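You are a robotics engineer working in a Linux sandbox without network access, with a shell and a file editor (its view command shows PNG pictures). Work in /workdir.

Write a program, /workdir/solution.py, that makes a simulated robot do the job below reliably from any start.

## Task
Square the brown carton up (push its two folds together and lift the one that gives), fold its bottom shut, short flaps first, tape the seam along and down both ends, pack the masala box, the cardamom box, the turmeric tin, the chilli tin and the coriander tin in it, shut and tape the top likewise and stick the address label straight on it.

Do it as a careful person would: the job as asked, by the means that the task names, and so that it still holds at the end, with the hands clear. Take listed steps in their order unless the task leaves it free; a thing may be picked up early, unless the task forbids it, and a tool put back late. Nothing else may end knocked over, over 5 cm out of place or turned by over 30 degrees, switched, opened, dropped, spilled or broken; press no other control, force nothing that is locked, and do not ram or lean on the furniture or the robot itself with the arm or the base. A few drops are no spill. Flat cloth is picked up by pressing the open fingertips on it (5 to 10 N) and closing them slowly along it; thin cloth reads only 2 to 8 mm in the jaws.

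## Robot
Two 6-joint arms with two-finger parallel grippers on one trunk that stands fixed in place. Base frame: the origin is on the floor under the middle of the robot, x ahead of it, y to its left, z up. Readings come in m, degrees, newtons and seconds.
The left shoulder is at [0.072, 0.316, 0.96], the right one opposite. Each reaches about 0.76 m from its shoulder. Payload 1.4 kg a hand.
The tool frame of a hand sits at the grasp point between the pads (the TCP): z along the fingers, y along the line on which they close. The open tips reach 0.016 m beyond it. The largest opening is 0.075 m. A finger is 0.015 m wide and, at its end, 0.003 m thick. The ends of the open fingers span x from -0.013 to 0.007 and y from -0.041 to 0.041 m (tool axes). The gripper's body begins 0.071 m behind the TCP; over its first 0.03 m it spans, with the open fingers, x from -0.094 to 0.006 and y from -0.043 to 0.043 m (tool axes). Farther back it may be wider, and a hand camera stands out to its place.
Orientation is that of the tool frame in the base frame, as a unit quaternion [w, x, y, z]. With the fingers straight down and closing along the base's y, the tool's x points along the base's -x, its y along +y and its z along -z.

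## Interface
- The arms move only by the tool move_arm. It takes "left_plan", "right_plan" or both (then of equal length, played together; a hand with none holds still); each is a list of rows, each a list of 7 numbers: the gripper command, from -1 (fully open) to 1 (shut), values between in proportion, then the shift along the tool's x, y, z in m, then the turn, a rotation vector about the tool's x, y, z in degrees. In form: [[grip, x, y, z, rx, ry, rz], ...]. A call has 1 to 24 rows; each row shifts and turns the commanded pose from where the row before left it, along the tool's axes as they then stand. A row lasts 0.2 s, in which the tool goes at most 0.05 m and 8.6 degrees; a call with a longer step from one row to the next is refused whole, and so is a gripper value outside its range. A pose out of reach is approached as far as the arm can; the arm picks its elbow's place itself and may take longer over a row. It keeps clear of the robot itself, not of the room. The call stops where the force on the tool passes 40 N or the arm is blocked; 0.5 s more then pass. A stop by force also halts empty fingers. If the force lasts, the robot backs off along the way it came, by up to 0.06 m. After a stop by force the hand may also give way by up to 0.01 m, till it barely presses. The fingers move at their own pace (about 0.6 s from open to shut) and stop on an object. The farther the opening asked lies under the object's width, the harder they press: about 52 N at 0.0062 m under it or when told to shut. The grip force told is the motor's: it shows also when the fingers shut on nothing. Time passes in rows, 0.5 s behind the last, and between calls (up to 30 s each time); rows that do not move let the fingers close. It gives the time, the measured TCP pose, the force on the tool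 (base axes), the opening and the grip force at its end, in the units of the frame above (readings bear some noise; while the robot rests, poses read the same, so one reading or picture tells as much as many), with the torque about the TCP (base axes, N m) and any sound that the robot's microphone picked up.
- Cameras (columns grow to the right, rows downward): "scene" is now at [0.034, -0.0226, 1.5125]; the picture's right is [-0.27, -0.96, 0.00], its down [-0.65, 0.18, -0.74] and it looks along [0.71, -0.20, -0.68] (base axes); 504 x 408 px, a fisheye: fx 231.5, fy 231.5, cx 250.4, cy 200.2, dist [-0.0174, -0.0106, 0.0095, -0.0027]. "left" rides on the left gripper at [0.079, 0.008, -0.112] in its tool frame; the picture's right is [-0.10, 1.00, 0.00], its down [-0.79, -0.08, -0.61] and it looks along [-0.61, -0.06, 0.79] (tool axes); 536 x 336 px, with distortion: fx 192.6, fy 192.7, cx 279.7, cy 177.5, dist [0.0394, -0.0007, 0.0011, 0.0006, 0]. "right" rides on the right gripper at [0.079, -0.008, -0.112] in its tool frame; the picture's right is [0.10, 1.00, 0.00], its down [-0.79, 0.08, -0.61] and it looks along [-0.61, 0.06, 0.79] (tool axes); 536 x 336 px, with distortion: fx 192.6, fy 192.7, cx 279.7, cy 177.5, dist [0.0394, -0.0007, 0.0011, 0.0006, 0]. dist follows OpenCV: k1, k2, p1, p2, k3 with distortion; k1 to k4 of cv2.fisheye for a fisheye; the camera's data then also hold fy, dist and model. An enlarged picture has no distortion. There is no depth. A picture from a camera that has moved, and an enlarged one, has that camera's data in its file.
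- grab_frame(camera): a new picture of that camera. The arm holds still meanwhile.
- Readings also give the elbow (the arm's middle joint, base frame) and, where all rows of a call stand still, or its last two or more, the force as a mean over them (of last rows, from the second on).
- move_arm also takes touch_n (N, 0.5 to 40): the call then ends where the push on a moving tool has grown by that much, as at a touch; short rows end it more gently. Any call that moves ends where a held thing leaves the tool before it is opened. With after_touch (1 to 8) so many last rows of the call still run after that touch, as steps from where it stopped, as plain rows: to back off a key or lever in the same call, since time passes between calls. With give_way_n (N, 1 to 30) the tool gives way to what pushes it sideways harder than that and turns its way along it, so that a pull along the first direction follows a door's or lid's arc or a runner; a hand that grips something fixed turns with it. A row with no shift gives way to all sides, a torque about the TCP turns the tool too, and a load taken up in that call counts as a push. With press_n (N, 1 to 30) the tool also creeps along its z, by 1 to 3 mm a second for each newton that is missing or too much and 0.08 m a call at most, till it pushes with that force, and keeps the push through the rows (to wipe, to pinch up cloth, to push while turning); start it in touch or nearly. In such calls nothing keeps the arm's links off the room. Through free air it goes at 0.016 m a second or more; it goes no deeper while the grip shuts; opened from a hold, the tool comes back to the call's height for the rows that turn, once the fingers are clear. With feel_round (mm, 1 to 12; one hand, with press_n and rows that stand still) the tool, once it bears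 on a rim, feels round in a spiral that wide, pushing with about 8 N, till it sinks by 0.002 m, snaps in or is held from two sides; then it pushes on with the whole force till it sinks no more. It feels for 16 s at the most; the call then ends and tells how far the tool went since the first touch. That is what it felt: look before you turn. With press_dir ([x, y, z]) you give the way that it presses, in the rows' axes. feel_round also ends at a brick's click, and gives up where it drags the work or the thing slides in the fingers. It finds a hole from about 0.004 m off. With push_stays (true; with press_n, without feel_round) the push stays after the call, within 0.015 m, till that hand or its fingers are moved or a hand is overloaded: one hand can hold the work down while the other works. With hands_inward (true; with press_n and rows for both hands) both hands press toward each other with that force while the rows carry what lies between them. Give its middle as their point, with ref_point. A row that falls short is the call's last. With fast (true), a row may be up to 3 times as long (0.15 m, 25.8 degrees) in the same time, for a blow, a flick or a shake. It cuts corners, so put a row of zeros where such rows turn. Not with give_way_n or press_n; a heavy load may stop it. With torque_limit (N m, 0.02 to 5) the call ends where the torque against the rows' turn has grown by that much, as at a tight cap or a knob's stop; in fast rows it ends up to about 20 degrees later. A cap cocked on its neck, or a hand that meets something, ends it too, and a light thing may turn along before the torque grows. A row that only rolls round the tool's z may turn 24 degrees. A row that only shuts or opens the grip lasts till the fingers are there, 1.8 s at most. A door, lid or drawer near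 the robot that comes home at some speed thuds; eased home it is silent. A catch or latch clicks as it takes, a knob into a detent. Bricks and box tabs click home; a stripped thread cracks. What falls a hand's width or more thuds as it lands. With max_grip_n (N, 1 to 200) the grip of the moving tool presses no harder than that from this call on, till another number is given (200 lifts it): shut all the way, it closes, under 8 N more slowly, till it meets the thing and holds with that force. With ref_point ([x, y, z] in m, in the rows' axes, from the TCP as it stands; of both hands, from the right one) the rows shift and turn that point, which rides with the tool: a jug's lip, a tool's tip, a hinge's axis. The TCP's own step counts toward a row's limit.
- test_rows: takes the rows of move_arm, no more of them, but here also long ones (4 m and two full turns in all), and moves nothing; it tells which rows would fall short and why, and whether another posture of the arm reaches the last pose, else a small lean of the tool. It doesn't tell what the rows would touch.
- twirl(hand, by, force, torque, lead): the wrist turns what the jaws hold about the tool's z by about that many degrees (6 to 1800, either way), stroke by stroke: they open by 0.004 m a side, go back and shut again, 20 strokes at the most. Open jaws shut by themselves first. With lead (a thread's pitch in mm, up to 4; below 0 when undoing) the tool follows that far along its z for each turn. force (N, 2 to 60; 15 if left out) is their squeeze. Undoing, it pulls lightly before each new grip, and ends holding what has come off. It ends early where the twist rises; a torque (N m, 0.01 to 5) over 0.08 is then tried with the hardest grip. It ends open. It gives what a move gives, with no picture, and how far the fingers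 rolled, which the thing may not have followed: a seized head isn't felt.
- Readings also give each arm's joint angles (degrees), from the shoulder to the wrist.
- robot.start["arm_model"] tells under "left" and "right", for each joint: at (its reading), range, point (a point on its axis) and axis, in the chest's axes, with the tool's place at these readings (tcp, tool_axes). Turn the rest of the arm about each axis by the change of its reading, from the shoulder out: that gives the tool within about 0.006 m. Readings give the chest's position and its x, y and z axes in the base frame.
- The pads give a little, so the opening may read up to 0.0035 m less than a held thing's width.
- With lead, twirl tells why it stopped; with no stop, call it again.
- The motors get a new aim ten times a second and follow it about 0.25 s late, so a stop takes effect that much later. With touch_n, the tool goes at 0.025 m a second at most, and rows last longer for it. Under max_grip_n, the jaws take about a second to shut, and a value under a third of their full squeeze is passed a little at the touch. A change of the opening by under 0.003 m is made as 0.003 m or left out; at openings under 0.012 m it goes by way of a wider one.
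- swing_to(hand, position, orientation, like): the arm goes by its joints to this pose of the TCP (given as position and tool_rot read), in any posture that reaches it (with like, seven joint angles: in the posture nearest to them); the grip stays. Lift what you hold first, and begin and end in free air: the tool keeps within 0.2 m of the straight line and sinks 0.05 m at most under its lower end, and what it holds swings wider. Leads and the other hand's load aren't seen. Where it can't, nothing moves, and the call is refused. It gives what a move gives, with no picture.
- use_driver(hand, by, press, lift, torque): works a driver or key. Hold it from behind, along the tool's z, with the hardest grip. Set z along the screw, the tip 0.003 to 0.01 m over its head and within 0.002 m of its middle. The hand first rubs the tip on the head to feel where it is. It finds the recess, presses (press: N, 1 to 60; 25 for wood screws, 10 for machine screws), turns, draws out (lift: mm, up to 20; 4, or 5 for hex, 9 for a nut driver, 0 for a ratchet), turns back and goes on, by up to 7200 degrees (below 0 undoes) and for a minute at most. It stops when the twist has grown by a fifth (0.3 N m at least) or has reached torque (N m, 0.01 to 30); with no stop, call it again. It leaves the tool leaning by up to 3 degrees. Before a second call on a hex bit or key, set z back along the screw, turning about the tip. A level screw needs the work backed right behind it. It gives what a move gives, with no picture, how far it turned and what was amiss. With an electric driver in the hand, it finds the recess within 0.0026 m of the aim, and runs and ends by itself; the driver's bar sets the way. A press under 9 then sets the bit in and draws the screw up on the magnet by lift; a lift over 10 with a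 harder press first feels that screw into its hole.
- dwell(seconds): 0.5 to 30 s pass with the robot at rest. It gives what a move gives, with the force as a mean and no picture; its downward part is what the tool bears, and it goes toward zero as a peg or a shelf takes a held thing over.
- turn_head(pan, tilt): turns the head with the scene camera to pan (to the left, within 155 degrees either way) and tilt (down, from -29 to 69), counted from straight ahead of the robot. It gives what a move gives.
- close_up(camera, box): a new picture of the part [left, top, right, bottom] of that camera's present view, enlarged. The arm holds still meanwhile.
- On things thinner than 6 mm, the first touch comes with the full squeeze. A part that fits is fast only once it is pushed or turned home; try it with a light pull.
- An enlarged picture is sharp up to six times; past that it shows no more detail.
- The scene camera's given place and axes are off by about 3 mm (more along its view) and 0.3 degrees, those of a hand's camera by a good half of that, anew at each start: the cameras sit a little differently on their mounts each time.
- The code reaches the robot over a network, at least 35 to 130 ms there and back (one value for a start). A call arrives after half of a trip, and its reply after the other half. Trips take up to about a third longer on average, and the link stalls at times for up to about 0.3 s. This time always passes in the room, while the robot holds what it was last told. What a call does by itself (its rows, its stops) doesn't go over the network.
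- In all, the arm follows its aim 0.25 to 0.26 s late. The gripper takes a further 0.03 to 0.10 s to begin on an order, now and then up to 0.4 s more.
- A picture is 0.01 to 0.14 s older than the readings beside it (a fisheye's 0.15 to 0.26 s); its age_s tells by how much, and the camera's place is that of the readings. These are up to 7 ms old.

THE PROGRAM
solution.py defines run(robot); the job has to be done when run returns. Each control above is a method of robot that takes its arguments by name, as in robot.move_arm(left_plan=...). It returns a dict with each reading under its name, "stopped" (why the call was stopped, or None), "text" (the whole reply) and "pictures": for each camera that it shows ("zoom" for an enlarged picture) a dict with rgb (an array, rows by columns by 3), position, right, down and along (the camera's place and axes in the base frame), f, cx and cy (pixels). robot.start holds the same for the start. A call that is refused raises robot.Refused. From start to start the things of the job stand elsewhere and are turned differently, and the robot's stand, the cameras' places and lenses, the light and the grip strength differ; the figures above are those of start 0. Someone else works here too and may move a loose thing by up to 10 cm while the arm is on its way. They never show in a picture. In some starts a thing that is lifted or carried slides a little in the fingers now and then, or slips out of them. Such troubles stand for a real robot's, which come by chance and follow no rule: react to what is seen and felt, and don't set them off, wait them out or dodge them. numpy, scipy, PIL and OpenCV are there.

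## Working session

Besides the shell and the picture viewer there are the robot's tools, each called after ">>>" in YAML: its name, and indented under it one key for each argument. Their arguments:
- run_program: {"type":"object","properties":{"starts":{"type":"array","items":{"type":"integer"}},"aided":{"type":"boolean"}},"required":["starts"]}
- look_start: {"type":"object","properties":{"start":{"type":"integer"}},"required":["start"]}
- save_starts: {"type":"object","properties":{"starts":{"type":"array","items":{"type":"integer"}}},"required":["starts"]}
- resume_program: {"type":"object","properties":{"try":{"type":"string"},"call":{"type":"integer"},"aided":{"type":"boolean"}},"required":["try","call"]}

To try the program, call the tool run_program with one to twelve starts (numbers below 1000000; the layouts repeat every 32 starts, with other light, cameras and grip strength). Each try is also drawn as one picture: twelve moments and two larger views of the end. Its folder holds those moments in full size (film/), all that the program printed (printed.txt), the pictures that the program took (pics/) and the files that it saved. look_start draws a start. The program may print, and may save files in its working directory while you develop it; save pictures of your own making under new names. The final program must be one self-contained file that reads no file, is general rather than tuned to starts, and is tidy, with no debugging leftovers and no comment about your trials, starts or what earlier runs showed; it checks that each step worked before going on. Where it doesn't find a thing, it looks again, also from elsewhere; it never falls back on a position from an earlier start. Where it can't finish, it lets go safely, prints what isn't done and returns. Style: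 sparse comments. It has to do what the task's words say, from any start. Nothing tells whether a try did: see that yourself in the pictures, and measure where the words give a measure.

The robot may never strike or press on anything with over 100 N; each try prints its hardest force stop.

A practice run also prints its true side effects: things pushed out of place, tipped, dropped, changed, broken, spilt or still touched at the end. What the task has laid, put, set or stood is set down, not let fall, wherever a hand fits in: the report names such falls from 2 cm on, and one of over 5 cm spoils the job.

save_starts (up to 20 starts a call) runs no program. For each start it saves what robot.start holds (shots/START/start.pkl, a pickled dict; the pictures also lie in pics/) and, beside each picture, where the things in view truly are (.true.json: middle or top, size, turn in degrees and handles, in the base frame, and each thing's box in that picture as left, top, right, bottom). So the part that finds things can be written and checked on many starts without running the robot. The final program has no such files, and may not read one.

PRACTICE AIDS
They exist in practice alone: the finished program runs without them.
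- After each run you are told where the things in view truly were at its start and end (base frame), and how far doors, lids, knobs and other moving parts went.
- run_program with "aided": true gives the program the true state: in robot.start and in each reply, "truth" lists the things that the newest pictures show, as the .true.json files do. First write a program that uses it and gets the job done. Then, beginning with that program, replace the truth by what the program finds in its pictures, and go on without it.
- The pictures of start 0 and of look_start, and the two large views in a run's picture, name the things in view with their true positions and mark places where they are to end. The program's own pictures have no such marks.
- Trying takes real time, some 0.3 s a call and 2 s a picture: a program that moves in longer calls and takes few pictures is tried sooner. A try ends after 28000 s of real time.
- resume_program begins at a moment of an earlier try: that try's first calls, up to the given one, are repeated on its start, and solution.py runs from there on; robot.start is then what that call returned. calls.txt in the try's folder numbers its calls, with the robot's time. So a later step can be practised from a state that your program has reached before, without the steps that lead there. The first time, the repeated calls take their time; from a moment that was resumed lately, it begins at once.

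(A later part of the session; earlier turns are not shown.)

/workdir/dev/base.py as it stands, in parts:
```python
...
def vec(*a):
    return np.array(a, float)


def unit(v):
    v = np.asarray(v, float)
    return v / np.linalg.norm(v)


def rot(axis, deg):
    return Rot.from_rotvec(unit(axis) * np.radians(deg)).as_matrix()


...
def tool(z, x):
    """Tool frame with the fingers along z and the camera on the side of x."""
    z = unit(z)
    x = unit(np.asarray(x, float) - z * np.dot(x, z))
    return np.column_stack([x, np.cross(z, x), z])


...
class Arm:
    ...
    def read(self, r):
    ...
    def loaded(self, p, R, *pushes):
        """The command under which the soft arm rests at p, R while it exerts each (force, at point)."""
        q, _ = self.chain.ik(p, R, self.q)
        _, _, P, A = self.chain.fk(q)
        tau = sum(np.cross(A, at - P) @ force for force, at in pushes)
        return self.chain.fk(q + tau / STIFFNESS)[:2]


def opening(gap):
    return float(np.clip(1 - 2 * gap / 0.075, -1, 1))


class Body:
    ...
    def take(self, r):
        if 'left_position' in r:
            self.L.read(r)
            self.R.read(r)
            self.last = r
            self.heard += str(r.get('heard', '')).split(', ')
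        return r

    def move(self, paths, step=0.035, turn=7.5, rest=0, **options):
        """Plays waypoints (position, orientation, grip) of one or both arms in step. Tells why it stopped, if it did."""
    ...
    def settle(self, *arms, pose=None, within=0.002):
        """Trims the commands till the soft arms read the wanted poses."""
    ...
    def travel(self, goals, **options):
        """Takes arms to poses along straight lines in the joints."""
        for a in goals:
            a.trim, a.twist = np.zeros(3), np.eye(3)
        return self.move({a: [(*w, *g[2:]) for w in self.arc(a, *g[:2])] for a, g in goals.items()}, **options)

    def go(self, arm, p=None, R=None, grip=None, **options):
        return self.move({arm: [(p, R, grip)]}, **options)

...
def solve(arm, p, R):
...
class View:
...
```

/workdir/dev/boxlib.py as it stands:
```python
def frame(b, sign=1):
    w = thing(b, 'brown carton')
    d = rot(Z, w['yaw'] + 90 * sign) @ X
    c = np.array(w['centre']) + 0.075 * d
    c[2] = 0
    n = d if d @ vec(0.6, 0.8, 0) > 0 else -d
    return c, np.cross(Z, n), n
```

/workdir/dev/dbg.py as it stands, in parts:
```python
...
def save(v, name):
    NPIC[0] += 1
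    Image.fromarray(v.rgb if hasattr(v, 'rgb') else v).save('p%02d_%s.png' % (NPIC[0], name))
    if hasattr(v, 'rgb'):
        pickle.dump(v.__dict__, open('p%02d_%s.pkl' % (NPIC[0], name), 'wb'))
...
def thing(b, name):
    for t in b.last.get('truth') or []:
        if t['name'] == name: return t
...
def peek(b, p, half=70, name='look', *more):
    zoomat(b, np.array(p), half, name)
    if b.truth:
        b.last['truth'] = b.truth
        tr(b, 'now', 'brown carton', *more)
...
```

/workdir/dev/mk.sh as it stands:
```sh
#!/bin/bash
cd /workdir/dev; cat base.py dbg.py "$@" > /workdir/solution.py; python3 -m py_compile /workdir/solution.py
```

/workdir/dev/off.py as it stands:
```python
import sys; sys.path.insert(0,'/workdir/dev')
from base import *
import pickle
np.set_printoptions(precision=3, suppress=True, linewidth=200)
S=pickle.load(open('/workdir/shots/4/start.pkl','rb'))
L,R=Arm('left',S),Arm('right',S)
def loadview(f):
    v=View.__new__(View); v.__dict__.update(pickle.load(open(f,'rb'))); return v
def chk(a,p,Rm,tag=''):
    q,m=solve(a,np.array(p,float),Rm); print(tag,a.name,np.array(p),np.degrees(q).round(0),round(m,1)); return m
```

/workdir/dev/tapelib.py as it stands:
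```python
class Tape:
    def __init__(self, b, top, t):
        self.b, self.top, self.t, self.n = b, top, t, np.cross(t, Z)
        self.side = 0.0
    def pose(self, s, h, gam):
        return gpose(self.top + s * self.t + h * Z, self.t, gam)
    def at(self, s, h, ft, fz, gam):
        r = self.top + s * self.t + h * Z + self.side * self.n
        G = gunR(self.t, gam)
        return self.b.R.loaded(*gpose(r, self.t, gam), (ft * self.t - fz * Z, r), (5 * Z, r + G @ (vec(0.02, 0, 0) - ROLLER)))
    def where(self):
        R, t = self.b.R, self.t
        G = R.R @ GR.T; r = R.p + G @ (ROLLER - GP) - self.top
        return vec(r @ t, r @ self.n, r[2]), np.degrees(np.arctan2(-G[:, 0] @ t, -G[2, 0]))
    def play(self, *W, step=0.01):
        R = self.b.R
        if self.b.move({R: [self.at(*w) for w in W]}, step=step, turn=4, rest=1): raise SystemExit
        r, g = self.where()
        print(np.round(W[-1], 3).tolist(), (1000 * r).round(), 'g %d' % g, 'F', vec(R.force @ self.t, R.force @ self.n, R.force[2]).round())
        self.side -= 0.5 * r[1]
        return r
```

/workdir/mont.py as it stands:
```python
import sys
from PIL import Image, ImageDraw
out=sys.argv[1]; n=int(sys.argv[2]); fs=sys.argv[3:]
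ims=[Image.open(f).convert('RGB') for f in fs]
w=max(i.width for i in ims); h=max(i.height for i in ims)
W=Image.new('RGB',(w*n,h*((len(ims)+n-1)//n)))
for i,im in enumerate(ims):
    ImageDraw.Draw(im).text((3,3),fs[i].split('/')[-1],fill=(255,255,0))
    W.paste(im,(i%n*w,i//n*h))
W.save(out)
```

>>> resume_program:
  try: "040_start28"
  call: 180
  aided: true

```text
start 28: the program ran to its end; ended at 367 s after 17 calls; force stops 0; side effects: spice carton is still touched; spice carton back is still touched; picture: runs/042_start28/film.png
truly, at the start (base frame, m): brown carton middle [0.415, 0.075, 0.742], turned -90.0 degrees; masala box middle [0.49, 0.444, 0.758], turned -144.0 degrees; brown carton inside top [0.37, 0.075, 0.818], turned -90.0 degrees; cardamom box middle [0.553, 0.277, 0.758], turned 27.0 degrees; turmeric tin middle [0.27, 0.364, 0.76], turned -55.0 degrees; chilli tin middle [0.374, 0.37, 0.76], turned 18.0 degrees; coriander tin middle [0.624, 0.187, 0.76], turned -115.0 degrees; address label middle [0.405, -0.43, 0.815], turned -90.0 degrees; label feeder middle [0.431, -0.43, 0.777], turned -90.0 degrees; red tape gun middle [0.438, -0.281, 0.769], turned 2.0 degrees; brown carton left bottom flap middle [0.33, 0.11, 0.748], turned to 0.0 degrees (shut 90.0, open 0.0); brown carton left wall middle [0.415, 0.11, 0.748], turned to 2.0 degrees (shut 90.0, open 0.0); brown carton front bottom flap middle [0.326, 0.075, 0.742], turned to 0.0 degrees (shut 90.0, open 0.0); brown carton left top flap middle [0.5, 0.11, 0.748], turned to 0.0 degrees (shut 90.0, open 0.0); brown carton right bottom flap middle [0.33, -0.11, 0.744], turned to -0.0 degrees (shut 90.0, open 0.0); brown carton front top flap middle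 [0.504, 0.075, 0.742], turned to 0.0 degrees (shut 90.0, open 0.0)
truly, at the end (base frame, m): brown carton middle [0.423, -0.082, 0.875], turned -1.0 degrees; masala box middle [0.49, 0.444, 0.758], turned -144.0 degrees; brown carton inside top [0.423, -0.003, 0.915], turned -1.0 degrees; cardamom box middle [0.553, 0.277, 0.758], turned 27.0 degrees; turmeric tin middle [0.27, 0.364, 0.76], turned -55.0 degrees; chilli tin middle [0.374, 0.37, 0.76], turned 18.0 degrees; coriander tin middle [0.624, 0.187, 0.76], turned -115.0 degrees; address label middle [0.405, -0.43, 0.815], turned -90.0 degrees; brown carton front bottom flap middle [0.423, -0.041, 0.923], turned to 90.2 degrees (shut 90.0, open 0.0); brown carton back bottom flap middle [0.43, 0.036, 0.919], turned to 90.3 degrees (shut 90.0, open 0.0); brown carton back wall middle [0.431, 0.071, 0.866], turned to 92.6 degrees (shut 90.0, open 0.0); brown carton left bottom flap middle [0.353, -0.004, 0.917], turned to 90.6 degrees (shut 90.0, open 0.0); brown carton front top flap middle [0.423, -0.087, 0.786], turned to 1.1 degrees (shut 90.0, open 0.0); brown carton back top flap middle [0.43, 0.065, 0.778], turned to 1.2 degrees (shut 90.0, open 0.0); brown carton left wall middle [0.315, -0.005, 0.871], turned to 87.4 degrees (shut 90.0, open 0.0); brown carton left top flap middle [0.315, -0.009, 0.786], turned to 0.0 degrees (shut 90.0, open 0.0)
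truly, parts that move: brown carton left bottom flap turns from 90 (shut) to 0 (open) degrees: 0 at the start, 0 to 90.6 on the way, 90.6 at the end; brown carton left wall turns from 90 (shut) to 0 (open) degrees: 2 at the start, 2 to 87.4 on the way, 87.4 at the end; brown carton front bottom flap turns from 90 (shut) to 0 (open) degrees: 0 at the start, 0 to 90.2 on the way, 90.2 at the end; brown carton left top flap turns from 90 (shut) to 0 (open) degrees: 0 at the start, 0 to 0 on the way, 0 at the end; brown carton right bottom flap turns from 90 (shut) to 0 (open) degrees: -0 at the start, -0 to -0 on the way, -0 at the end; brown carton front top flap turns from 90 (shut) to 0 (open) degrees: 0 at the start, 0 to 1.6 on the way, 1.1 at the end; brown carton back wall turns from 90 (shut) to 0 (open) degrees: 92.6 at the start, 92.6 to 92.6 on the way, 92.6 at the end; brown carton back bottom flap turns from 90 (shut) to 0 (open) degrees: 90.3 at the start, 90.3 to 90.3 on the way, 90.3 at the end
restored from /workdir/runs/040_start28/state.pkl 0.0004 347.2
up 348.8 ([0.444, -0.081, 0.917], -16.0, 90, [0.866, 0.969]) [ 6.   9.6 -4.9] [-1.9 -8.1 -2.9]
0.02 350.0 ([0.466, -0.081, 0.921], -16.0, 90, [0.87, 0.973]) [-0.8  8.1  0.9] [-6.2 -7.9 -0.3]
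-0.04 351.6 ([0.42, -0.081, 0.915], -17.0, 91, [0.862, 0.969]) [ 5.5  8.2 -4.1] [ 1.4 -7.7  0. ]
0.04 353.1 ([0.466, -0.081, 0.921], -15.0, 90, [0.87, 0.973]) [0.1 9.1 1.4] [-5.9 -9.3  0. ]
-0.04 354.7 ([0.421, -0.081, 0.915], -16.0, 90, [0.861, 0.968]) [ 5.5  8.2 -3.7] [ 1.8 -7.6  0.4]
0.02 355.9 ([0.443, -0.082, 0.923], -16.0, 90, [0.871, 0.975]) [-0.5  9.1  1. ] [-7.  -9.3  0. ]
81 357.3 ([0.445, -0.082, 0.916], -15.0, 90, [0.857, 0.975]) [ 3.7 12.4 -3.4] [ -4.5 -12.9   0.6]
77 358.2 ([0.445, -0.082, 0.917], -14.0, 89, [0.851, 0.982]) [ 3.8 13.  -4.4] [ -3.8 -14.2   0.3]
73 359.2 ([0.446, -0.082, 0.915], -13.0, 89, [0.843, 0.988]) [ 3.4 13.2 -3.4] [ -4.  -13.1   0. ]
69 360.3 ([0.447, -0.082, 0.914], -12.0, 88, [0.835, 0.994]) [ 3.3 12.8 -2.7] [ -3.5 -13.    0.4]
65 361.3 ([0.447, -0.082, 0.915], -11.0, 87, [0.83, 1.0]) [ 2.4 13.8 -3.2] [ -3.  -12.9  -1.8]
61 362.2 ([0.437, -0.08, 0.896], -14.0, 89, [0.81, 0.981]) [ 4.  12.3 -3. ] [ -3.9 -12.5  -1.9]
57 363.2 ([0.423, -0.082, 0.884], -3.0, 97, [0.834, 0.935]) [ 0.2 12.2 -2.7] [ -1.8 -12.    0.3]
53 364.4 ([0.423, -0.083, 0.883], -3.0, 97, [0.833, 0.934]) [-2.1 12.5 -2.1] [ -1.9 -13.   -0.6]
49 365.4 ([0.421, -0.081, 0.877], -3.0, 94, [0.826, 0.928]) [-3.3 13.2  0.2] [ -2.3 -12.7  -0.1]
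45 366.3 ([0.422, -0.081, 0.875], -2.0, 93, [0.825, 0.926]) [-3.4 12.8 -1. ] [ -2.6 -13.3  -0.4]
41 367.4 ([0.423, -0.082, 0.875], -1.0, 93, [0.824, 0.925]) [-4.5 11.7 -0.2] [ -2.5 -12.4  -0.4]
```

```bash
cd /workdir/dev; cat > e23.py <<'EOF'
def run(robot):
    b = Body(robot); L, R = b.L, b.R
    c, n = vec(0.4503, -0.006, 0), vec(0.3907, 0.9205, 0)
    def hands(P, n, phi, F, off=0.0, lean=0):
        d = rot(n, -phi) @ -Z
        zl = unit(d - n); Rl = rot(np.cross(n, Z), lean) @ tool(zl, -n)
        zr = unit(-Z + 1.8 * n); Rr = tool(zr, -n)
        tl, tr_ = P + (0.0765 + off) * n, P - (0.0765 + off) * n
        pl, pr = tl - Rl @ vec(0.005, 0, 0.016), tr_ - Rr @ vec(-0.005, 0, 0.016)
        return {L: (*L.loaded(pl, Rl, (-F * n, tl)), opening(0.055)), R: (*R.loaded(pr, Rr, (F * n, tr_)), 1)}
    def show(tag):
        w = thing(b, 'brown carton'); print(tag, b.last['t'], w and (w['centre'], w['yaw'], w['tilt'], w['foot_top_z']), L.force, R.force, L.torque, R.torque)
    b.move({a: [(a.cp + 0.02 * Z,)] for a in (L, R)}, step=0.004); show('up')
    for lean in (3, 6, 9, 12, 15):
        b.move({a: [w] for a, w in hands(c + 0.92 * Z, n, 80, 12, lean=lean).items()}, step=0.006, turn=3); show(lean)
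    for phi in range(75, 30, -5):
        b.move({a: [w] for a, w in hands(c + 0.92 * Z, n, phi, 12, lean=9).items()}, step=0.006, turn=3); show(phi)
EOF
./mk.sh boxlib.py gunlib.py tapelib.py e23.py
```

```text
(no output)
```

>>> resume_program:
  try: "040_start28"
  call: 180
  aided: true

```text
start 28: the program ran to its end; ended at 362 s after 15 calls; force stops 0; side effects: spice carton is still touched; spice carton back is still touched; picture: runs/043_start28/film.png
truly, at the start (base frame, m): brown carton middle [0.415, 0.075, 0.742], turned -90.0 degrees; masala box middle [0.49, 0.444, 0.758], turned -144.0 degrees; brown carton inside top [0.37, 0.075, 0.818], turned -90.0 degrees; cardamom box middle [0.553, 0.277, 0.758], turned 27.0 degrees; turmeric tin middle [0.27, 0.364, 0.76], turned -55.0 degrees; chilli tin middle [0.374, 0.37, 0.76], turned 18.0 degrees; coriander tin middle [0.624, 0.187, 0.76], turned -115.0 degrees; address label middle [0.405, -0.43, 0.815], turned -90.0 degrees; label feeder middle [0.431, -0.43, 0.777], turned -90.0 degrees; red tape gun middle [0.438, -0.281, 0.769], turned 2.0 degrees; brown carton left bottom flap middle [0.33, 0.11, 0.748], turned to 0.0 degrees (shut 90.0, open 0.0); brown carton left wall middle [0.415, 0.11, 0.748], turned to 2.0 degrees (shut 90.0, open 0.0); brown carton front bottom flap middle [0.326, 0.075, 0.742], turned to 0.0 degrees (shut 90.0, open 0.0); brown carton left top flap middle [0.5, 0.11, 0.748], turned to 0.0 degrees (shut 90.0, open 0.0); brown carton right bottom flap middle [0.33, -0.11, 0.744], turned to -0.0 degrees (shut 90.0, open 0.0); brown carton front top flap middle [0.504, 0.075, 0.742], turned to 0.0 degrees (shut 90.0, open 0.0)
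truly, at the end (base frame, m): brown carton middle [0.429, -0.079, 0.869], turned -3.0 degrees; masala box middle [0.49, 0.444, 0.758], turned -144.0 degrees; brown carton inside top [0.433, -0.001, 0.912], turned -3.0 degrees; cardamom box middle [0.553, 0.277, 0.758], turned 27.0 degrees; turmeric tin middle [0.27, 0.364, 0.76], turned -55.0 degrees; chilli tin middle [0.374, 0.37, 0.76], turned 18.0 degrees; coriander tin middle [0.624, 0.187, 0.76], turned -115.0 degrees; address label middle [0.405, -0.43, 0.815], turned -90.0 degrees; brown carton front bottom flap middle [0.431, -0.04, 0.919], turned to 90.2 degrees (shut 90.0, open 0.0); brown carton back bottom flap middle [0.442, 0.037, 0.918], turned to 90.3 degrees (shut 90.0, open 0.0); brown carton back wall middle [0.444, 0.074, 0.866], turned to 92.6 degrees (shut 90.0, open 0.0); brown carton left bottom flap middle [0.363, 0.001, 0.914], turned to 90.4 degrees (shut 90.0, open 0.0); brown carton front top flap middle [0.429, -0.079, 0.78], turned to 1.1 degrees (shut 90.0, open 0.0); brown carton left wall middle [0.325, 0.004, 0.868], turned to 87.4 degrees (shut 90.0, open 0.0); brown carton back top flap middle [0.443, 0.072, 0.778], turned to 1.2 degrees (shut 90.0, open 0.0); brown carton left top flap middle [0.325, 0.002, 0.783], turned to 0.0 degrees (shut 90.0, open 0.0)
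truly, parts that move: brown carton left bottom flap turns from 90 (shut) to 0 (open) degrees: 0 at the start, 0 to 90.6 on the way, 90.4 at the end; brown carton left wall turns from 90 (shut) to 0 (open) degrees: 2 at the start, 2 to 87.4 on the way, 87.4 at the end; brown carton front bottom flap turns from 90 (shut) to 0 (open) degrees: 0 at the start, 0 to 90.2 on the way, 90.2 at the end; brown carton left top flap turns from 90 (shut) to 0 (open) degrees: 0 at the start, 0 to 0 on the way, 0 at the end; brown carton right bottom flap turns from 90 (shut) to 0 (open) degrees: -0 at the start, -0 to -0 on the way, -0 at the end; brown carton front top flap turns from 90 (shut) to 0 (open) degrees: 0 at the start, 0 to 1.1 on the way, 1.1 at the end; brown carton back wall turns from 90 (shut) to 0 (open) degrees: 92.6 at the start, 92.6 to 92.6 on the way, 92.6 at the end; brown carton back bottom flap turns from 90 (shut) to 0 (open) degrees: 90.3 at the start, 90.3 to 90.3 on the way, 90.3 at the end
restored from /workdir/runs/040_start28/state.pkl 0.0004 347.2
up 348.8 ([0.444, -0.081, 0.917], -16.0, 90, [0.866, 0.969]) [ 6.   9.6 -4.9] [-1.9 -8.1 -2.9] [ 0.1  -0.04 -0.03] [ 0.04 -0.05  0.03]
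3 349.8 ([0.443, -0.081, 0.915], -15.0, 88, [0.857, 0.973]) [ 3.7 12.  -3.5] [ -2.1 -10.7  -3.2] [ 0.04 -0.03 -0.02] [ 0.03 -0.06  0.04]
6 350.8 ([0.442, -0.081, 0.909], -15.0, 85, [0.849, 0.968]) [ 3.8 11.9 -3.1] [ -2.6 -10.4  -3.3] [-0.03  0.   -0.03] [ 0.03 -0.01  0.03]
9 351.8 ([0.44, -0.081, 0.903], -15.0, 83, [0.845, 0.962]) [ 4.4 11.8 -2. ] [ -1.1 -10.   -2. ] [-0.02  0.02  0.  ] [ 0.04 -0.03  0.05]
12 352.5 ([0.44, -0.08, 0.9], -15.0, 81, [0.843, 0.957]) [ 3.7 12.3 -1.9] [-0.9 -9.7 -1.8] [-0.11  0.02 -0.02] [0.   0.   0.05]
15 353.4 ([0.44, -0.079, 0.895], -15.0, 78, [0.84, 0.951]) [ 3.8 12.2 -0.9] [ -0.9 -10.7  -2. ] [-0.13  0.06  0.05] [-0.03 -0.05  0.05]
75 354.6 ([0.441, -0.081, 0.899], -15.0, 81, [0.834, 0.965]) [ 1.2 10.1  2. ] [ 0.8 -9.9 -1.9] [0.06 0.01 0.13] [-0.08  0.08 -0.02]
70 355.5 ([0.422, -0.079, 0.878], -11.0, 94, [0.827, 0.928]) [ 1.   9.9 -2.4] [-0.1 -9.2 -0.7] [ 0.21 -0.05 -0.08] [ 0.    0.08 -0.03]
65 356.6 ([0.428, -0.08, 0.88], -8.0, 95, [0.83, 0.931]) [ 1.7  9.6 -3.9] [ 0.3 -9.  -0.9] [ 0.27 -0.06 -0.13] [ 0.    0.12 -0.04]
60 357.6 ([0.43, -0.08, 0.879], -7.0, 95, [0.828, 0.929]) [-0.4  9.5 -2.3] [ 0.2 -8.3 -0.9] [ 0.23 -0.07 -0.13] [-0.03  0.11 -0.02]
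55 358.6 ([0.429, -0.08, 0.877], -6.0, 94, [0.826, 0.927]) [-0.3 10.1 -1.9] [ 0.6 -8.4  0.2] [ 0.19 -0.08 -0.18] [-0.03  0.11 -0.05]
50 359.5 ([0.429, -0.078, 0.869], -6.0, 91, [0.819, 0.92]) [-3.2 10.5  1.1] [ 0.4 -9.7 -1.6] [ 0.19 -0.02 -0.16] [ 0.    0.08 -0.03]
45 360.5 ([0.429, -0.078, 0.869], -5.0, 91, [0.818, 0.92]) [-4.3  9.8 -0.4] [ 0.1 -9.8 -1.5] [ 0.19 -0.08 -0.21] [ 0.    0.08 -0.02]
40 361.5 ([0.429, -0.078, 0.869], -4.0, 91, [0.818, 0.919]) [-4.1 10.  -0.8] [ 0.8 -9.3 -1.5] [ 0.15 -0.13 -0.25] [-0.02  0.07 -0.04]
35 362.4 ([0.429, -0.079, 0.869], -3.0, 91, [0.818, 0.919]) [-4.2 10.4 -1.2] [-0.2 -8.5 -1.5] [ 0.14 -0.11 -0.28] [ 0.    0.06 -0.04]
```

```bash
cd /workdir/dev; python3 - <<'EOF'
s=open('e23.py').read()
s=s[:s.index("    for lean in")]+'''    for phi in (85, 75, 68, 65, 62, 59, 56):
        b.move({a: [w] for a, w in hands(c + 0.92 * Z, n, phi, 14).items()}, step=0.006, turn=3); show(phi)
        if phi < 86 and phi != 75:
            r = robot.close_up(camera='left', box=[190, 90, 370, 270]); save(View(r['pictures']['zoom']), 'l%d' % phi)
            r = robot.close_up(camera='right', box=[190, 90, 370, 270]); save(View(r['pictures']['zoom']), 'r%d' % phi)
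'''
open('e23.py','w').write(s)
EOF
./mk.sh boxlib.py gunlib.py tapelib.py e23.py
```

```text
(no output)
```

>>> resume_program:
  try: "040_start28"
  call: 180
  aided: true

```text
start 28: the program ran to its end; ended at 359 s after 20 calls; force stops 0; side effects: spice carton is still touched; spice carton back is still touched; picture: runs/044_start28/film.png
truly, at the start (base frame, m): brown carton middle [0.415, 0.075, 0.742], turned -90.0 degrees; masala box middle [0.49, 0.444, 0.758], turned -144.0 degrees; brown carton inside top [0.37, 0.075, 0.818], turned -90.0 degrees; cardamom box middle [0.553, 0.277, 0.758], turned 27.0 degrees; turmeric tin middle [0.27, 0.364, 0.76], turned -55.0 degrees; chilli tin middle [0.374, 0.37, 0.76], turned 18.0 degrees; coriander tin middle [0.624, 0.187, 0.76], turned -115.0 degrees; address label middle [0.405, -0.43, 0.815], turned -90.0 degrees; label feeder middle [0.431, -0.43, 0.777], turned -90.0 degrees; red tape gun middle [0.438, -0.281, 0.769], turned 2.0 degrees; brown carton left bottom flap middle [0.33, 0.11, 0.748], turned to 0.0 degrees (shut 90.0, open 0.0); brown carton left wall middle [0.415, 0.11, 0.748], turned to 2.0 degrees (shut 90.0, open 0.0); brown carton front bottom flap middle [0.326, 0.075, 0.742], turned to 0.0 degrees (shut 90.0, open 0.0); brown carton left top flap middle [0.5, 0.11, 0.748], turned to 0.0 degrees (shut 90.0, open 0.0); brown carton right bottom flap middle [0.33, -0.11, 0.744], turned to -0.0 degrees (shut 90.0, open 0.0); brown carton front top flap middle [0.504, 0.075, 0.742], turned to 0.0 degrees (shut 90.0, open 0.0)
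truly, at the end (base frame, m): brown carton middle [0.422, -0.082, 0.882], turned -3.0 degrees; masala box middle [0.49, 0.444, 0.758], turned -144.0 degrees; brown carton inside top [0.426, -0.001, 0.918], turned -3.0 degrees; cardamom box middle [0.553, 0.277, 0.758], turned 27.0 degrees; turmeric tin middle [0.27, 0.364, 0.76], turned -55.0 degrees; chilli tin middle [0.374, 0.37, 0.76], turned 18.0 degrees; coriander tin middle [0.624, 0.187, 0.76], turned -115.0 degrees; address label middle [0.405, -0.43, 0.815], turned -90.0 degrees; brown carton front bottom flap middle [0.424, -0.039, 0.928], turned to 90.2 degrees (shut 90.0, open 0.0); brown carton back bottom flap middle [0.435, 0.038, 0.92], turned to 90.3 degrees (shut 90.0, open 0.0); brown carton back wall middle [0.436, 0.07, 0.866], turned to 92.6 degrees (shut 90.0, open 0.0); brown carton left bottom flap middle [0.356, 0.001, 0.92], turned to 90.5 degrees (shut 90.0, open 0.0); brown carton right wall middle [0.541, -0.012, 0.874], turned to 87.4 degrees (shut 90.0, open 0.0); brown carton front top flap middle [0.421, -0.091, 0.794], turned to 1.1 degrees (shut 90.0, open 0.0); brown carton back top flap middle [0.436, 0.06, 0.778], turned to 1.2 degrees (shut 90.0, open 0.0); brown carton left wall middle [0.317, 0.0, 0.874], turned to 87.4 degrees (shut 90.0, open 0.0)
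truly, parts that move: brown carton left bottom flap turns from 90 (shut) to 0 (open) degrees: 0 at the start, 0 to 90.6 on the way, 90.5 at the end; brown carton left wall turns from 90 (shut) to 0 (open) degrees: 2 at the start, 2 to 87.4 on the way, 87.4 at the end; brown carton front bottom flap turns from 90 (shut) to 0 (open) degrees: 0 at the start, 0 to 90.2 on the way, 90.2 at the end; brown carton left top flap turns from 90 (shut) to 0 (open) degrees: 0 at the start, 0 to 0 on the way, -0 at the end; brown carton right bottom flap turns from 90 (shut) to 0 (open) degrees: -0 at the start, -0 to -0 on the way, -0 at the end; brown carton front top flap turns from 90 (shut) to 0 (open) degrees: 0 at the start, 0 to 1.2 on the way, 1.1 at the end; brown carton back wall turns from 90 (shut) to 0 (open) degrees: 92.6 at the start, 92.6 to 92.6 on the way, 92.6 at the end; brown carton back bottom flap turns from 90 (shut) to 0 (open) degrees: 90.3 at the start, 90.3 to 90.3 on the way, 90.3 at the end
restored from /workdir/runs/040_start28/state.pkl 0.0004 347.2
up 348.8 ([0.444, -0.081, 0.917], -16.0, 90, [0.866, 0.969]) [ 6.   9.6 -4.9] [-1.9 -8.1 -2.9] [ 0.1  -0.04 -0.03] [ 0.04 -0.05  0.03]
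85 350.0 ([0.444, -0.081, 0.917], -16.0, 91, [0.866, 0.968]) [ 5.5 12.2 -4.7] [ -4.1 -13.1  -2.6] [ 0.08 -0.04  0.12] [0.01 0.01 0.04]
75 351.8 ([0.445, -0.081, 0.917], -14.0, 89, [0.849, 0.985]) [ 6.  12.7 -3.8] [ -4.3 -13.4  -1.8] [ 0.08 -0.06  0.04] [0.05 0.05 0.03]
68 353.1 ([0.447, -0.082, 0.914], -11.0, 88, [0.833, 0.995]) [ 3.1 12.1 -3.2] [ -3.1 -13.5  -2.2] [ 0.08 -0.06 -0.05] [0.03 0.05 0.04]
65 354.5 ([0.448, -0.082, 0.914], -11.0, 87, [0.829, 0.999]) [ 2.6 13.4 -3.2] [ -4.1 -13.   -0.8] [ 0.08 -0.04 -0.07] [0.02 0.06 0.  ]
62 355.8 ([0.448, -0.083, 0.913], -11.0, 87, [0.824, 1.003]) [ 4.1 13.5 -2.6] [ -4.3 -13.5  -1.9] [ 0.07 -0.04 -0.03] [0.04 0.06 0.03]
59 357.1 ([0.418, -0.081, 0.883], -5.0, 96, [0.832, 0.933]) [ 0.9 12.3 -3.7] [ -1.  -11.7  -1.7] [ 0.27 -0.07 -0.22] [ 0.06  0.12 -0.03]
56 358.6 ([0.422, -0.082, 0.882], -3.0, 96, [0.832, 0.933]) [-0.7 11.8 -1.7] [ -0.1 -11.1  -0.7] [ 0.26 -0.08 -0.23] [ 0.01  0.09 -0.03]
```

```bash
cd /workdir; d=$(ls -d runs/* | tail -1); python3 mont.py /tmp/a.png 4 $(ls $d/p*_l*.png | sed -n '1p;3p;4p;5p') $(ls $d/p*_r*.png | sed -n '1p;3p;4p;5p')
```

```text
(no output)
```

View /tmp/a.png

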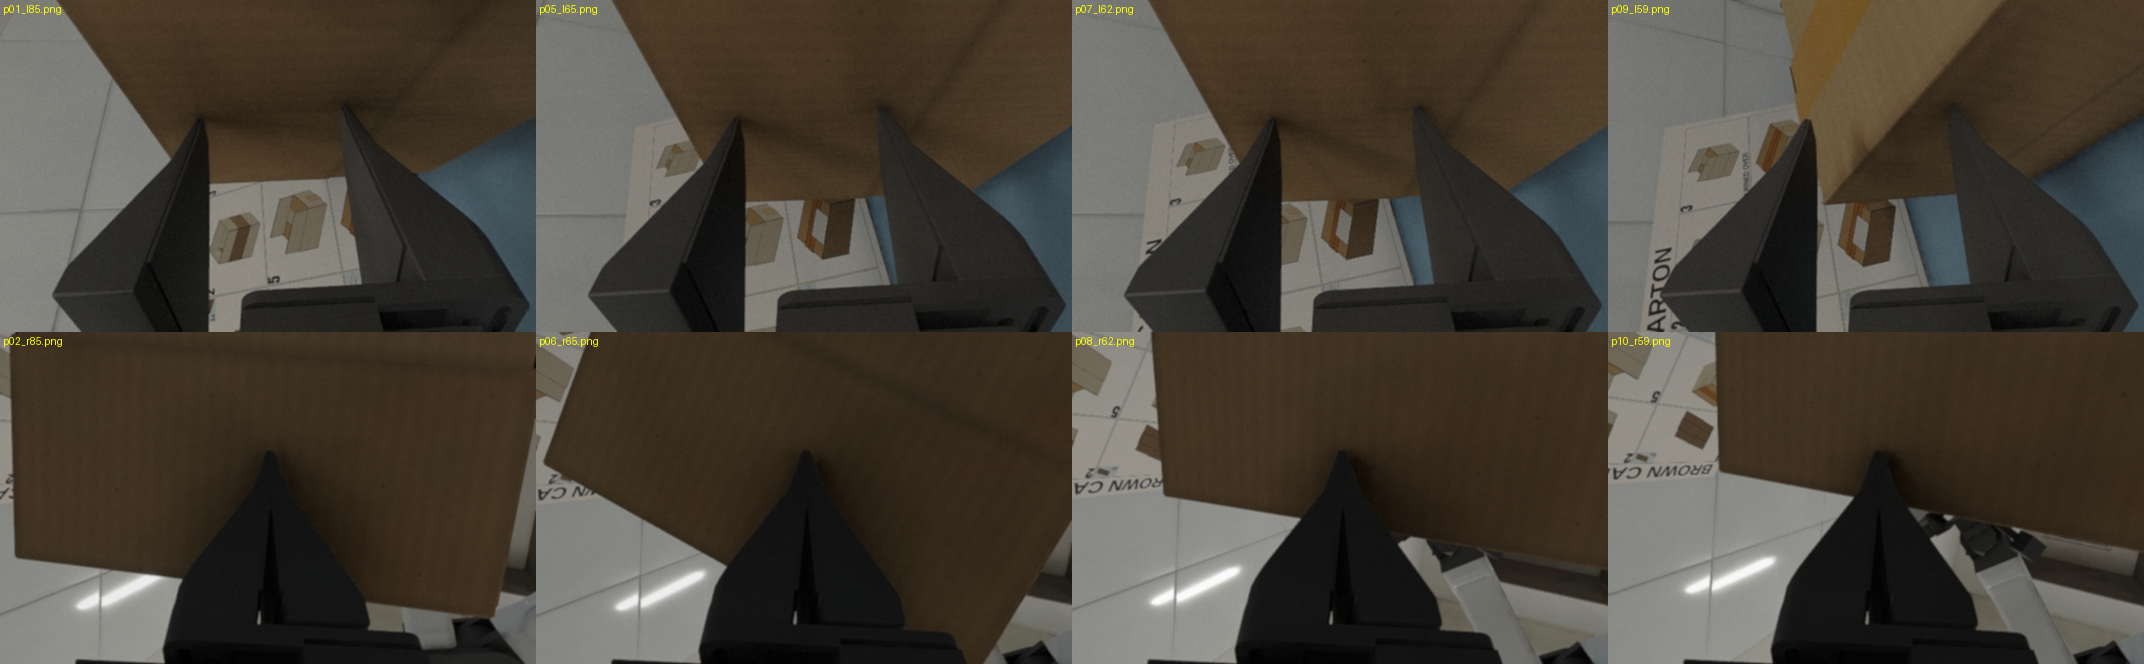

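```bash
cd /workdir/dev; python3 - <<'EOF'
s=open('e23.py').read()
s=s[:s.index("    for phi in")]+'''    b.move({a: [w] for a, w in hands(c + 0.92 * Z, n, 75, 14).items()}, step=0.006, turn=3); show(75)
    for i in range(3): b.take(robot.dwell(seconds=4)); b.move({L: [(None,)]}); show('wait')
    for attempt in range(3):
        for phi in (65, 55, 45, 30, 15):
            b.move({a: [w] for a, w in hands(c + 0.92 * Z, n, phi, 14).items()}, step=0.006, turn=4); show(phi)
            if thing(b, 'brown carton')['centre'][2] < 0.9: break
        else: return
        b.move({a: [w] for a, w in hands(c + 0.92 * Z, n, phi, 0, 0.03).items()}, step=0.006, turn=4)
        b.move({a: [w] for a, w in hands(c + 0.89 * Z, n, 85, 0, 0.04).items()})
        c, t, n = frame(b); print(c, n)
        b.move({a: [w] for a, w in hands(c + 0.868 * Z, n, 85, 0, 0.02).items()}); b.settle(L, R)
        b.move({a: [w] for a, w in hands(c + 0.868 * Z, n, 85, 12).items()}, step=0.006, rest=1)
        b.move({a: [w] for a, w in hands(c + 0.92 * Z, n, 85, 14).items()}, step=0.006); show('up')
'''
open('e23.py','w').write(s)
EOF
./mk.sh boxlib.py gunlib.py tapelib.py e23.py
```

```text
(no output)
```

>>> resume_program:
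  try: "040_start28"
  call: 180
  aided: true

```text
start 28: the program ran to its end; ended at 399 s after 28 calls; force stops 0; side effects: none; picture: runs/045_start28/film.png
truly, at the start (base frame, m): brown carton middle [0.415, 0.075, 0.742], turned -90.0 degrees; masala box middle [0.49, 0.444, 0.758], turned -144.0 degrees; brown carton inside top [0.37, 0.075, 0.818], turned -90.0 degrees; cardamom box middle [0.553, 0.277, 0.758], turned 27.0 degrees; turmeric tin middle [0.27, 0.364, 0.76], turned -55.0 degrees; chilli tin middle [0.374, 0.37, 0.76], turned 18.0 degrees; coriander tin middle [0.624, 0.187, 0.76], turned -115.0 degrees; address label middle [0.405, -0.43, 0.815], turned -90.0 degrees; label feeder middle [0.431, -0.43, 0.777], turned -90.0 degrees; red tape gun middle [0.438, -0.281, 0.769], turned 2.0 degrees; brown carton left bottom flap middle [0.33, 0.11, 0.748], turned to 0.0 degrees (shut 90.0, open 0.0); brown carton left wall middle [0.415, 0.11, 0.748], turned to 2.0 degrees (shut 90.0, open 0.0); brown carton front bottom flap middle [0.326, 0.075, 0.742], turned to 0.0 degrees (shut 90.0, open 0.0); brown carton left top flap middle [0.5, 0.11, 0.748], turned to 0.0 degrees (shut 90.0, open 0.0); brown carton right bottom flap middle [0.33, -0.11, 0.744], turned to -0.0 degrees (shut 90.0, open 0.0); brown carton front top flap middle [0.504, 0.075, 0.742], turned to 0.0 degrees (shut 90.0, open 0.0)
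truly, at the end (base frame, m): brown carton middle [0.433, -0.099, 0.866], turned 12.0 degrees; brown carton inside top [0.417, -0.023, 0.911], turned 12.0 degrees; cardamom box middle [0.553, 0.277, 0.758], turned 27.0 degrees; turmeric tin middle [0.27, 0.364, 0.76], turned -55.0 degrees; coriander tin middle [0.624, 0.187, 0.76], turned -115.0 degrees; address label middle [0.405, -0.43, 0.815], turned -90.0 degrees; brown carton back wall middle [0.407, 0.053, 0.866], turned to 92.6 degrees (shut 90.0, open 0.0); brown carton front bottom flap middle [0.425, -0.061, 0.917], turned to 90.2 degrees (shut 90.0, open 0.0); brown carton back bottom flap middle [0.415, 0.016, 0.917], turned to 90.3 degrees (shut 90.0, open 0.0); brown carton front top flap middle [0.433, -0.098, 0.778], turned to 1.3 degrees (shut 90.0, open 0.0); brown carton left bottom flap middle [0.348, -0.04, 0.913], turned to 90.3 degrees (shut 90.0, open 0.0); brown carton back top flap middle [0.407, 0.052, 0.778], turned to 0.9 degrees (shut 90.0, open 0.0); brown carton left wall middle [0.311, -0.046, 0.866], turned to 87.4 degrees (shut 90.0, open 0.0); brown carton right wall middle [0.529, 0.001, 0.866], turned to 87.4 degrees (shut 90.0, open 0.0); red tape gun middle [0.372, -0.222, 0.769], turned -42.0 degrees; brown carton left top flap middle [0.311, -0.046, 0.782], turned to 0.1 degrees (shut 90.0, open 0.0)
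truly, parts that move: brown carton left bottom flap turns from 90 (shut) to 0 (open) degrees: 0 at the start, 0 to 90.6 on the way, 90.3 at the end; brown carton left wall turns from 90 (shut) to 0 (open) degrees: 2 at the start, 2 to 87.4 on the way, 87.4 at the end; brown carton front bottom flap turns from 90 (shut) to 0 (open) degrees: 0 at the start, 0 to 90.2 on the way, 90.2 at the end; brown carton left top flap turns from 90 (shut) to 0 (open) degrees: 0 at the start, 0 to 0.1 on the way, 0.1 at the end; brown carton right bottom flap turns from 90 (shut) to 0 (open) degrees: -0 at the start, -0 to -0 on the way, -0 at the end; brown carton front top flap turns from 90 (shut) to 0 (open) degrees: 0 at the start, 0 to 1.3 on the way, 1.3 at the end; brown carton back wall turns from 90 (shut) to 0 (open) degrees: 92.6 at the start, 92.6 to 92.6 on the way, 92.6 at the end; brown carton back bottom flap turns from 90 (shut) to 0 (open) degrees: 90.3 at the start, 90.3 to 90.3 on the way, 90.3 at the end
) [ 1.1 12.2 -3.3] [  0.2 -11.6  -0.6] [ 0.27 -0.03 -0.22] [0.   0.11 0.03]
[ 0.4421 -0.0076  0.    ] [0.1219 0.9925 0.    ]
   [t=374.4] left hand out of reach, approached as far as the arm can: row 3 (row 3: joint 4 at its end (1 is at the shoulder); short by 0.008 m and 2.0 degrees)
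   [t=375.9] left hand out of reach, approached as far as the arm can: row 5 (row 5: joint 4 at its end (1 is at the shoulder); short by 0.007 m and 1.0 degrees)
up 378.7 ([0.449, -0.083, 0.906], -1.0, 90, [0.854, 0.958]) [ 2.7 14.5 -4.6] [ -0.1 -14.   -3.3] [ 0.04 -0.06 -0.06] [ 0.03 -0.09  0.05]
65 380.3 ([0.445, -0.083, 0.906], -1.0, 88, [0.822, 0.99]) [ 0.8 14.4 -3.9] [ -0.2 -14.6  -2.9] [ 0.06 -0.08 -0.01] [ 0.02 -0.09  0.01]
55 381.4 ([0.431, -0.087, 0.885], 6.0, 97, [0.835, 0.935]) [-1.5  9.4 -4. ] [  0.7 -10.    0.3] [ 0.3  -0.11 -0.06] [-0.11  0.03 -0.07]
[ 0.4262 -0.0184  0.    ] [-0.1045  0.9945  0.    ]
   [t=386.1] left hand out of reach, approached as far as the arm can: row 1 (row 1: joint 4 at its end (1 is at the shoulder); short by 0.026 m and 6.0 degrees)
   [t=387.3] left hand out of reach, approached as far as the arm can: row 2 (row 2: joint 4 at its end (1 is at the shoulder); short by 0.007 m and 1.0 degrees)
   [t=388.9] left hand out of reach, approached as far as the arm can: row 5 (row 5: joint 4 at its end (1 is at the shoulder); short by 0.007 m and 1.0 degrees)
up 388.9 ([0.434, -0.093, 0.866], 6.0, 90, [0.816, 0.917]) [ 1.6 -0.7 -4.6] [-2.4  1.2  1. ] [-0.02  0.01 -0.03] [-0.06  0.02 -0.09]
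65 392.0 ([0.443, -0.095, 0.882], 15.0, 96, [0.831, 0.932]) [-1.9 11.7 -5.3] [  4.6 -12.    2.3] [ 0.35 -0.02 -0.18] [ 0.   -0.05 -0.04]
   [t=395.8] left hand out of reach, approached as far as the arm can: row 3 (row 3: joint 4 at its end (1 is at the shoulder); short by 0.013 m and 7.0 degrees)
[ 0.4174 -0.0256  0.    ] [-0.2079  0.9781  0.    ]
   [t=396.7] left hand out of reach, approached as far as the arm can: row 1 (row 1: joint 4 at its end (1 is at the shoulder); short by 0.024 m and 5.0 degrees)
   [t=397.8] left hand out of reach, approached as far as the arm can: row 2 (row 2: joint 4 at its end (1 is at the shoulder); short by 0.007 m and 1.0 degrees)
   [t=398.9] left hand out of reach, approached as far as the arm can: row 3 (row 3: joint 4 at its end (1 is at the shoulder); short by 0.006 m and 1.0 degrees)
up 398.9 ([0.433, -0.099, 0.866], 12.0, 90, [0.816, 0.917]) [ 1.1 -0.3 -2.6] [-1.3 -0.1 -1.6] [-0.03  0.06 -0.03] [-0.04 -0.05 -0.01]
```

```bash
cd /workdir; head -9 runs/045_start28/printed.txt | cut -c1-120
```

```text
restored from /workdir/runs/040_start28/state.pkl 0.0004 347.2
up 348.8 ([0.444, -0.081, 0.917], -16.0, 90, [0.866, 0.969]) [ 6.   9.6 -4.9] [-1.9 -8.1 -2.9] [ 0.1  -0.04 -0.03] [ 0.0
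75 350.3 ([0.444, -0.081, 0.916], -15.0, 90, [0.847, 0.985]) [ 4.3 12.3 -4.6] [ -3.3 -13.   -2.9] [ 0.09 -0.04  0.06] [0
wait 355.6 ([0.445, -0.082, 0.916], -14.0, 89, [0.846, 0.985]) [ 6.05 11.69 -3.81] [ -0.84 -11.04  -0.91] [ 0.08 -0.03  
wait 361.0 ([0.445, -0.082, 0.916], -14.0, 89, [0.846, 0.985]) [ 5.91 11.49 -3.91] [ -0.39 -11.11  -0.92] [ 0.12 -0.03  
wait 366.3 ([0.445, -0.082, 0.916], -14.0, 89, [0.846, 0.985]) [ 5.67 11.98 -3.67] [ -0.25 -11.17  -0.26] [0.09 0.   0.0
65 367.5 ([0.447, -0.082, 0.916], -12.0, 88, [0.833, 1.0]) [ 3.4 12.8 -2.8] [ -0.3 -11.6  -0.1] [ 0.11 -0.04 -0.06] [0.0
55 368.6 ([0.434, -0.081, 0.875], -7.0, 93, [0.825, 0.926]) [ 1.1 12.2 -3.3] [  0.2 -11.6  -0.6] [ 0.27 -0.03 -0.22] [0.
[ 0.4421 -0.0076  0.    ] [0.1219 0.9925 0.    ]
```

```bash
cd /workdir/dev; cat > t10.py <<'EOF'
from off import *
def path(a,beta,roll,phi0,c0,h0,c1,h1):
    ms=[]
    for s,z in ((0,0.868),(0,0.91),(0.33,0.92),(0.67,0.92),(1,0.885),(1,0.85)):
        n=rot(Z,h0+(h1-h0)*s)@X; c=c0+(c1-c0)*s
        d=rot(n,-(phi0-90*s))@-Z
        zz=d*np.cos(np.radians(beta))-a.side*n*np.sin(np.radians(beta))
        ms.append(solve(a,c+z*Z+a.side*0.075*n-0.016*zz,tool(zz,-a.side*n)@rot(Z,roll))[1])
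    return min(ms)
for h0,h1,c1 in ((62,70,vec(0.41,0.02,0)),(62,85,vec(0.41,0.0,0))):
  c0=vec(0.44,0.01,0)
  print(h0,h1,c1)
  for beta in (45,60):
    for roll in (0,-45,-90,-135,180):
        print(' R',beta,roll,[round(path(R,beta,roll,p,c0,h0,c1,h1)) for p in (30,45,60,75,90)])
  for beta in (42,50):
    print(' L',beta,[round(path(L,beta,0,p,c0,h0,c1,h1)) for p in (60,70,75,80,85,90)])
EOF
python3 t10.py
```

```text
62 70 [0.41 0.02 0.  ]
 R 45 0 [-28, -27, -25, -24, -33]
 R 45 -45 [20, 21, 18, 1, -24]
 R 45 -90 [21, 28, 23, 11, -17]
 R 45 -135 [18, 28, 26, 12, -16]
 R 45 180 [18, 28, 26, 6, -21]
 R 60 0 [-56, -49, -42, -36, -32]
 R 60 -45 [-6, 1, 7, -8, -25]
 R 60 -90 [13, 20, 17, -1, -21]
 R 60 -135 [13, 21, 18, -3, -23]
 R 60 180 [14, 20, 10, -11, -30]
 L 42 [-30, -9, -1, 6, 13, 3]
 L 50 [-24, -9, -2, 5, 11, 8]
62 85 [0.41 0.   0.  ]
 R 45 0 [-19, -15, -10, -11, -33]
 R 45 -45 [-17, 3, 18, 1, -24]
 R 45 -90 [-27, -3, 18, 11, -17]
 R 45 -135 [-99, -7, 17, 12, -16]
 R 45 180 [-99, -5, 19, 6, -21]
 R 60 0 [-25, -18, -12, -19, -32]
 R 60 -45 [3, 21, 8, -8, -25]
 R 60 -90 [-3, 18, 17, -1, -21]
 R 60 -135 [-8, 15, 18, -3, -23]
 R 60 180 [-8, 17, 10, -11, -30]
 L 42 [6, 19, 21, 20, 15, 3]
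 L 50 [11, 18, 17, 16, 15, 8]
```

```bash
cd /workdir/dev; cat > e22.py <<'EOF'
def run(robot):
    b = Body(robot); L, R = b.L, b.R
    peek(b, (0.43, 0.0, 0.85), 70, 'parked', 'red tape gun'); c, t, n = frame(b); print(c, t, n)
    def hands(P, n, a, F, off=0.0):
        Rl = tool(rot(n, a - 82) @ -Z - n, -n)
        Rr = tool(rot(n, a - 58) @ -Z + n, n) @ rot(Z, -90)
        tl, tr_ = P + (0.0765 + off) * n, P - (0.0765 + off) * n
        pl, pr = tl - Rl @ vec(0.005, 0, 0.016), tr_ - Rr @ vec(0, 0, 0.017)
        return {L: (*L.loaded(pl, Rl, (-F * n, tl)), opening(0.055)), R: (*R.loaded(pr, Rr, (F * n, tr_)), 1)}
    def show(tag):
        w = thing(b, 'brown carton'); print(tag, b.last['t'], w and (w['centre'], w['yaw'], w['tilt'], w['foot_top_z']), L.force, R.force)
    P = c + 0.868 * Z
    b.travel({a: (w[0] + 0.08 * Z, w[1], w[2]) for a, w in hands(P, n, 0, 0, 0.04).items()})
    b.move({a: [w] for a, w in hands(P, n, 0, 0, 0.02).items()}, step=0.02); b.settle(L, R)
    b.move({a: [w] for a, w in hands(P, n, 0, 11).items()}, step=0.006, turn=2, rest=1); show('pinch')
    n0 = np.degrees(np.arctan2(n[1], n[0])); P1 = vec(0.41, 0.01, 0)
    for s, z in ((0, 0.895), (0.17, 0.91), (0.33, 0.92), (0.5, 0.92), (0.67, 0.91), (0.83, 0.895), (1, 0.87), (1, 0.847)):
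        w = hands(c + (P1 - c) * s + z * Z, rot(Z, n0 + (80 - n0) * s) @ X, 90 * s, 11)
        b.move({a: [w[a]] for a in (L, R)}, step=0.012, turn=4); show(s)
    n = rot(Z, 80) @ X
    b.move({a: [w, (w[0] + 0.1 * Z + 0.02 * a.side * n,)] for a, w in hands(P1 + 0.85 * Z, n, 80, 0, 0.03).items()}, step=0.012)
    peek(b, P, 70, 'free')
    print([x for x in b.last['truth'] if 'top flap' in x['name']])
    b.go(R)
EOF
./mk.sh boxlib.py gunlib.py tapelib.py e22.py
```

```text
(no output)
```

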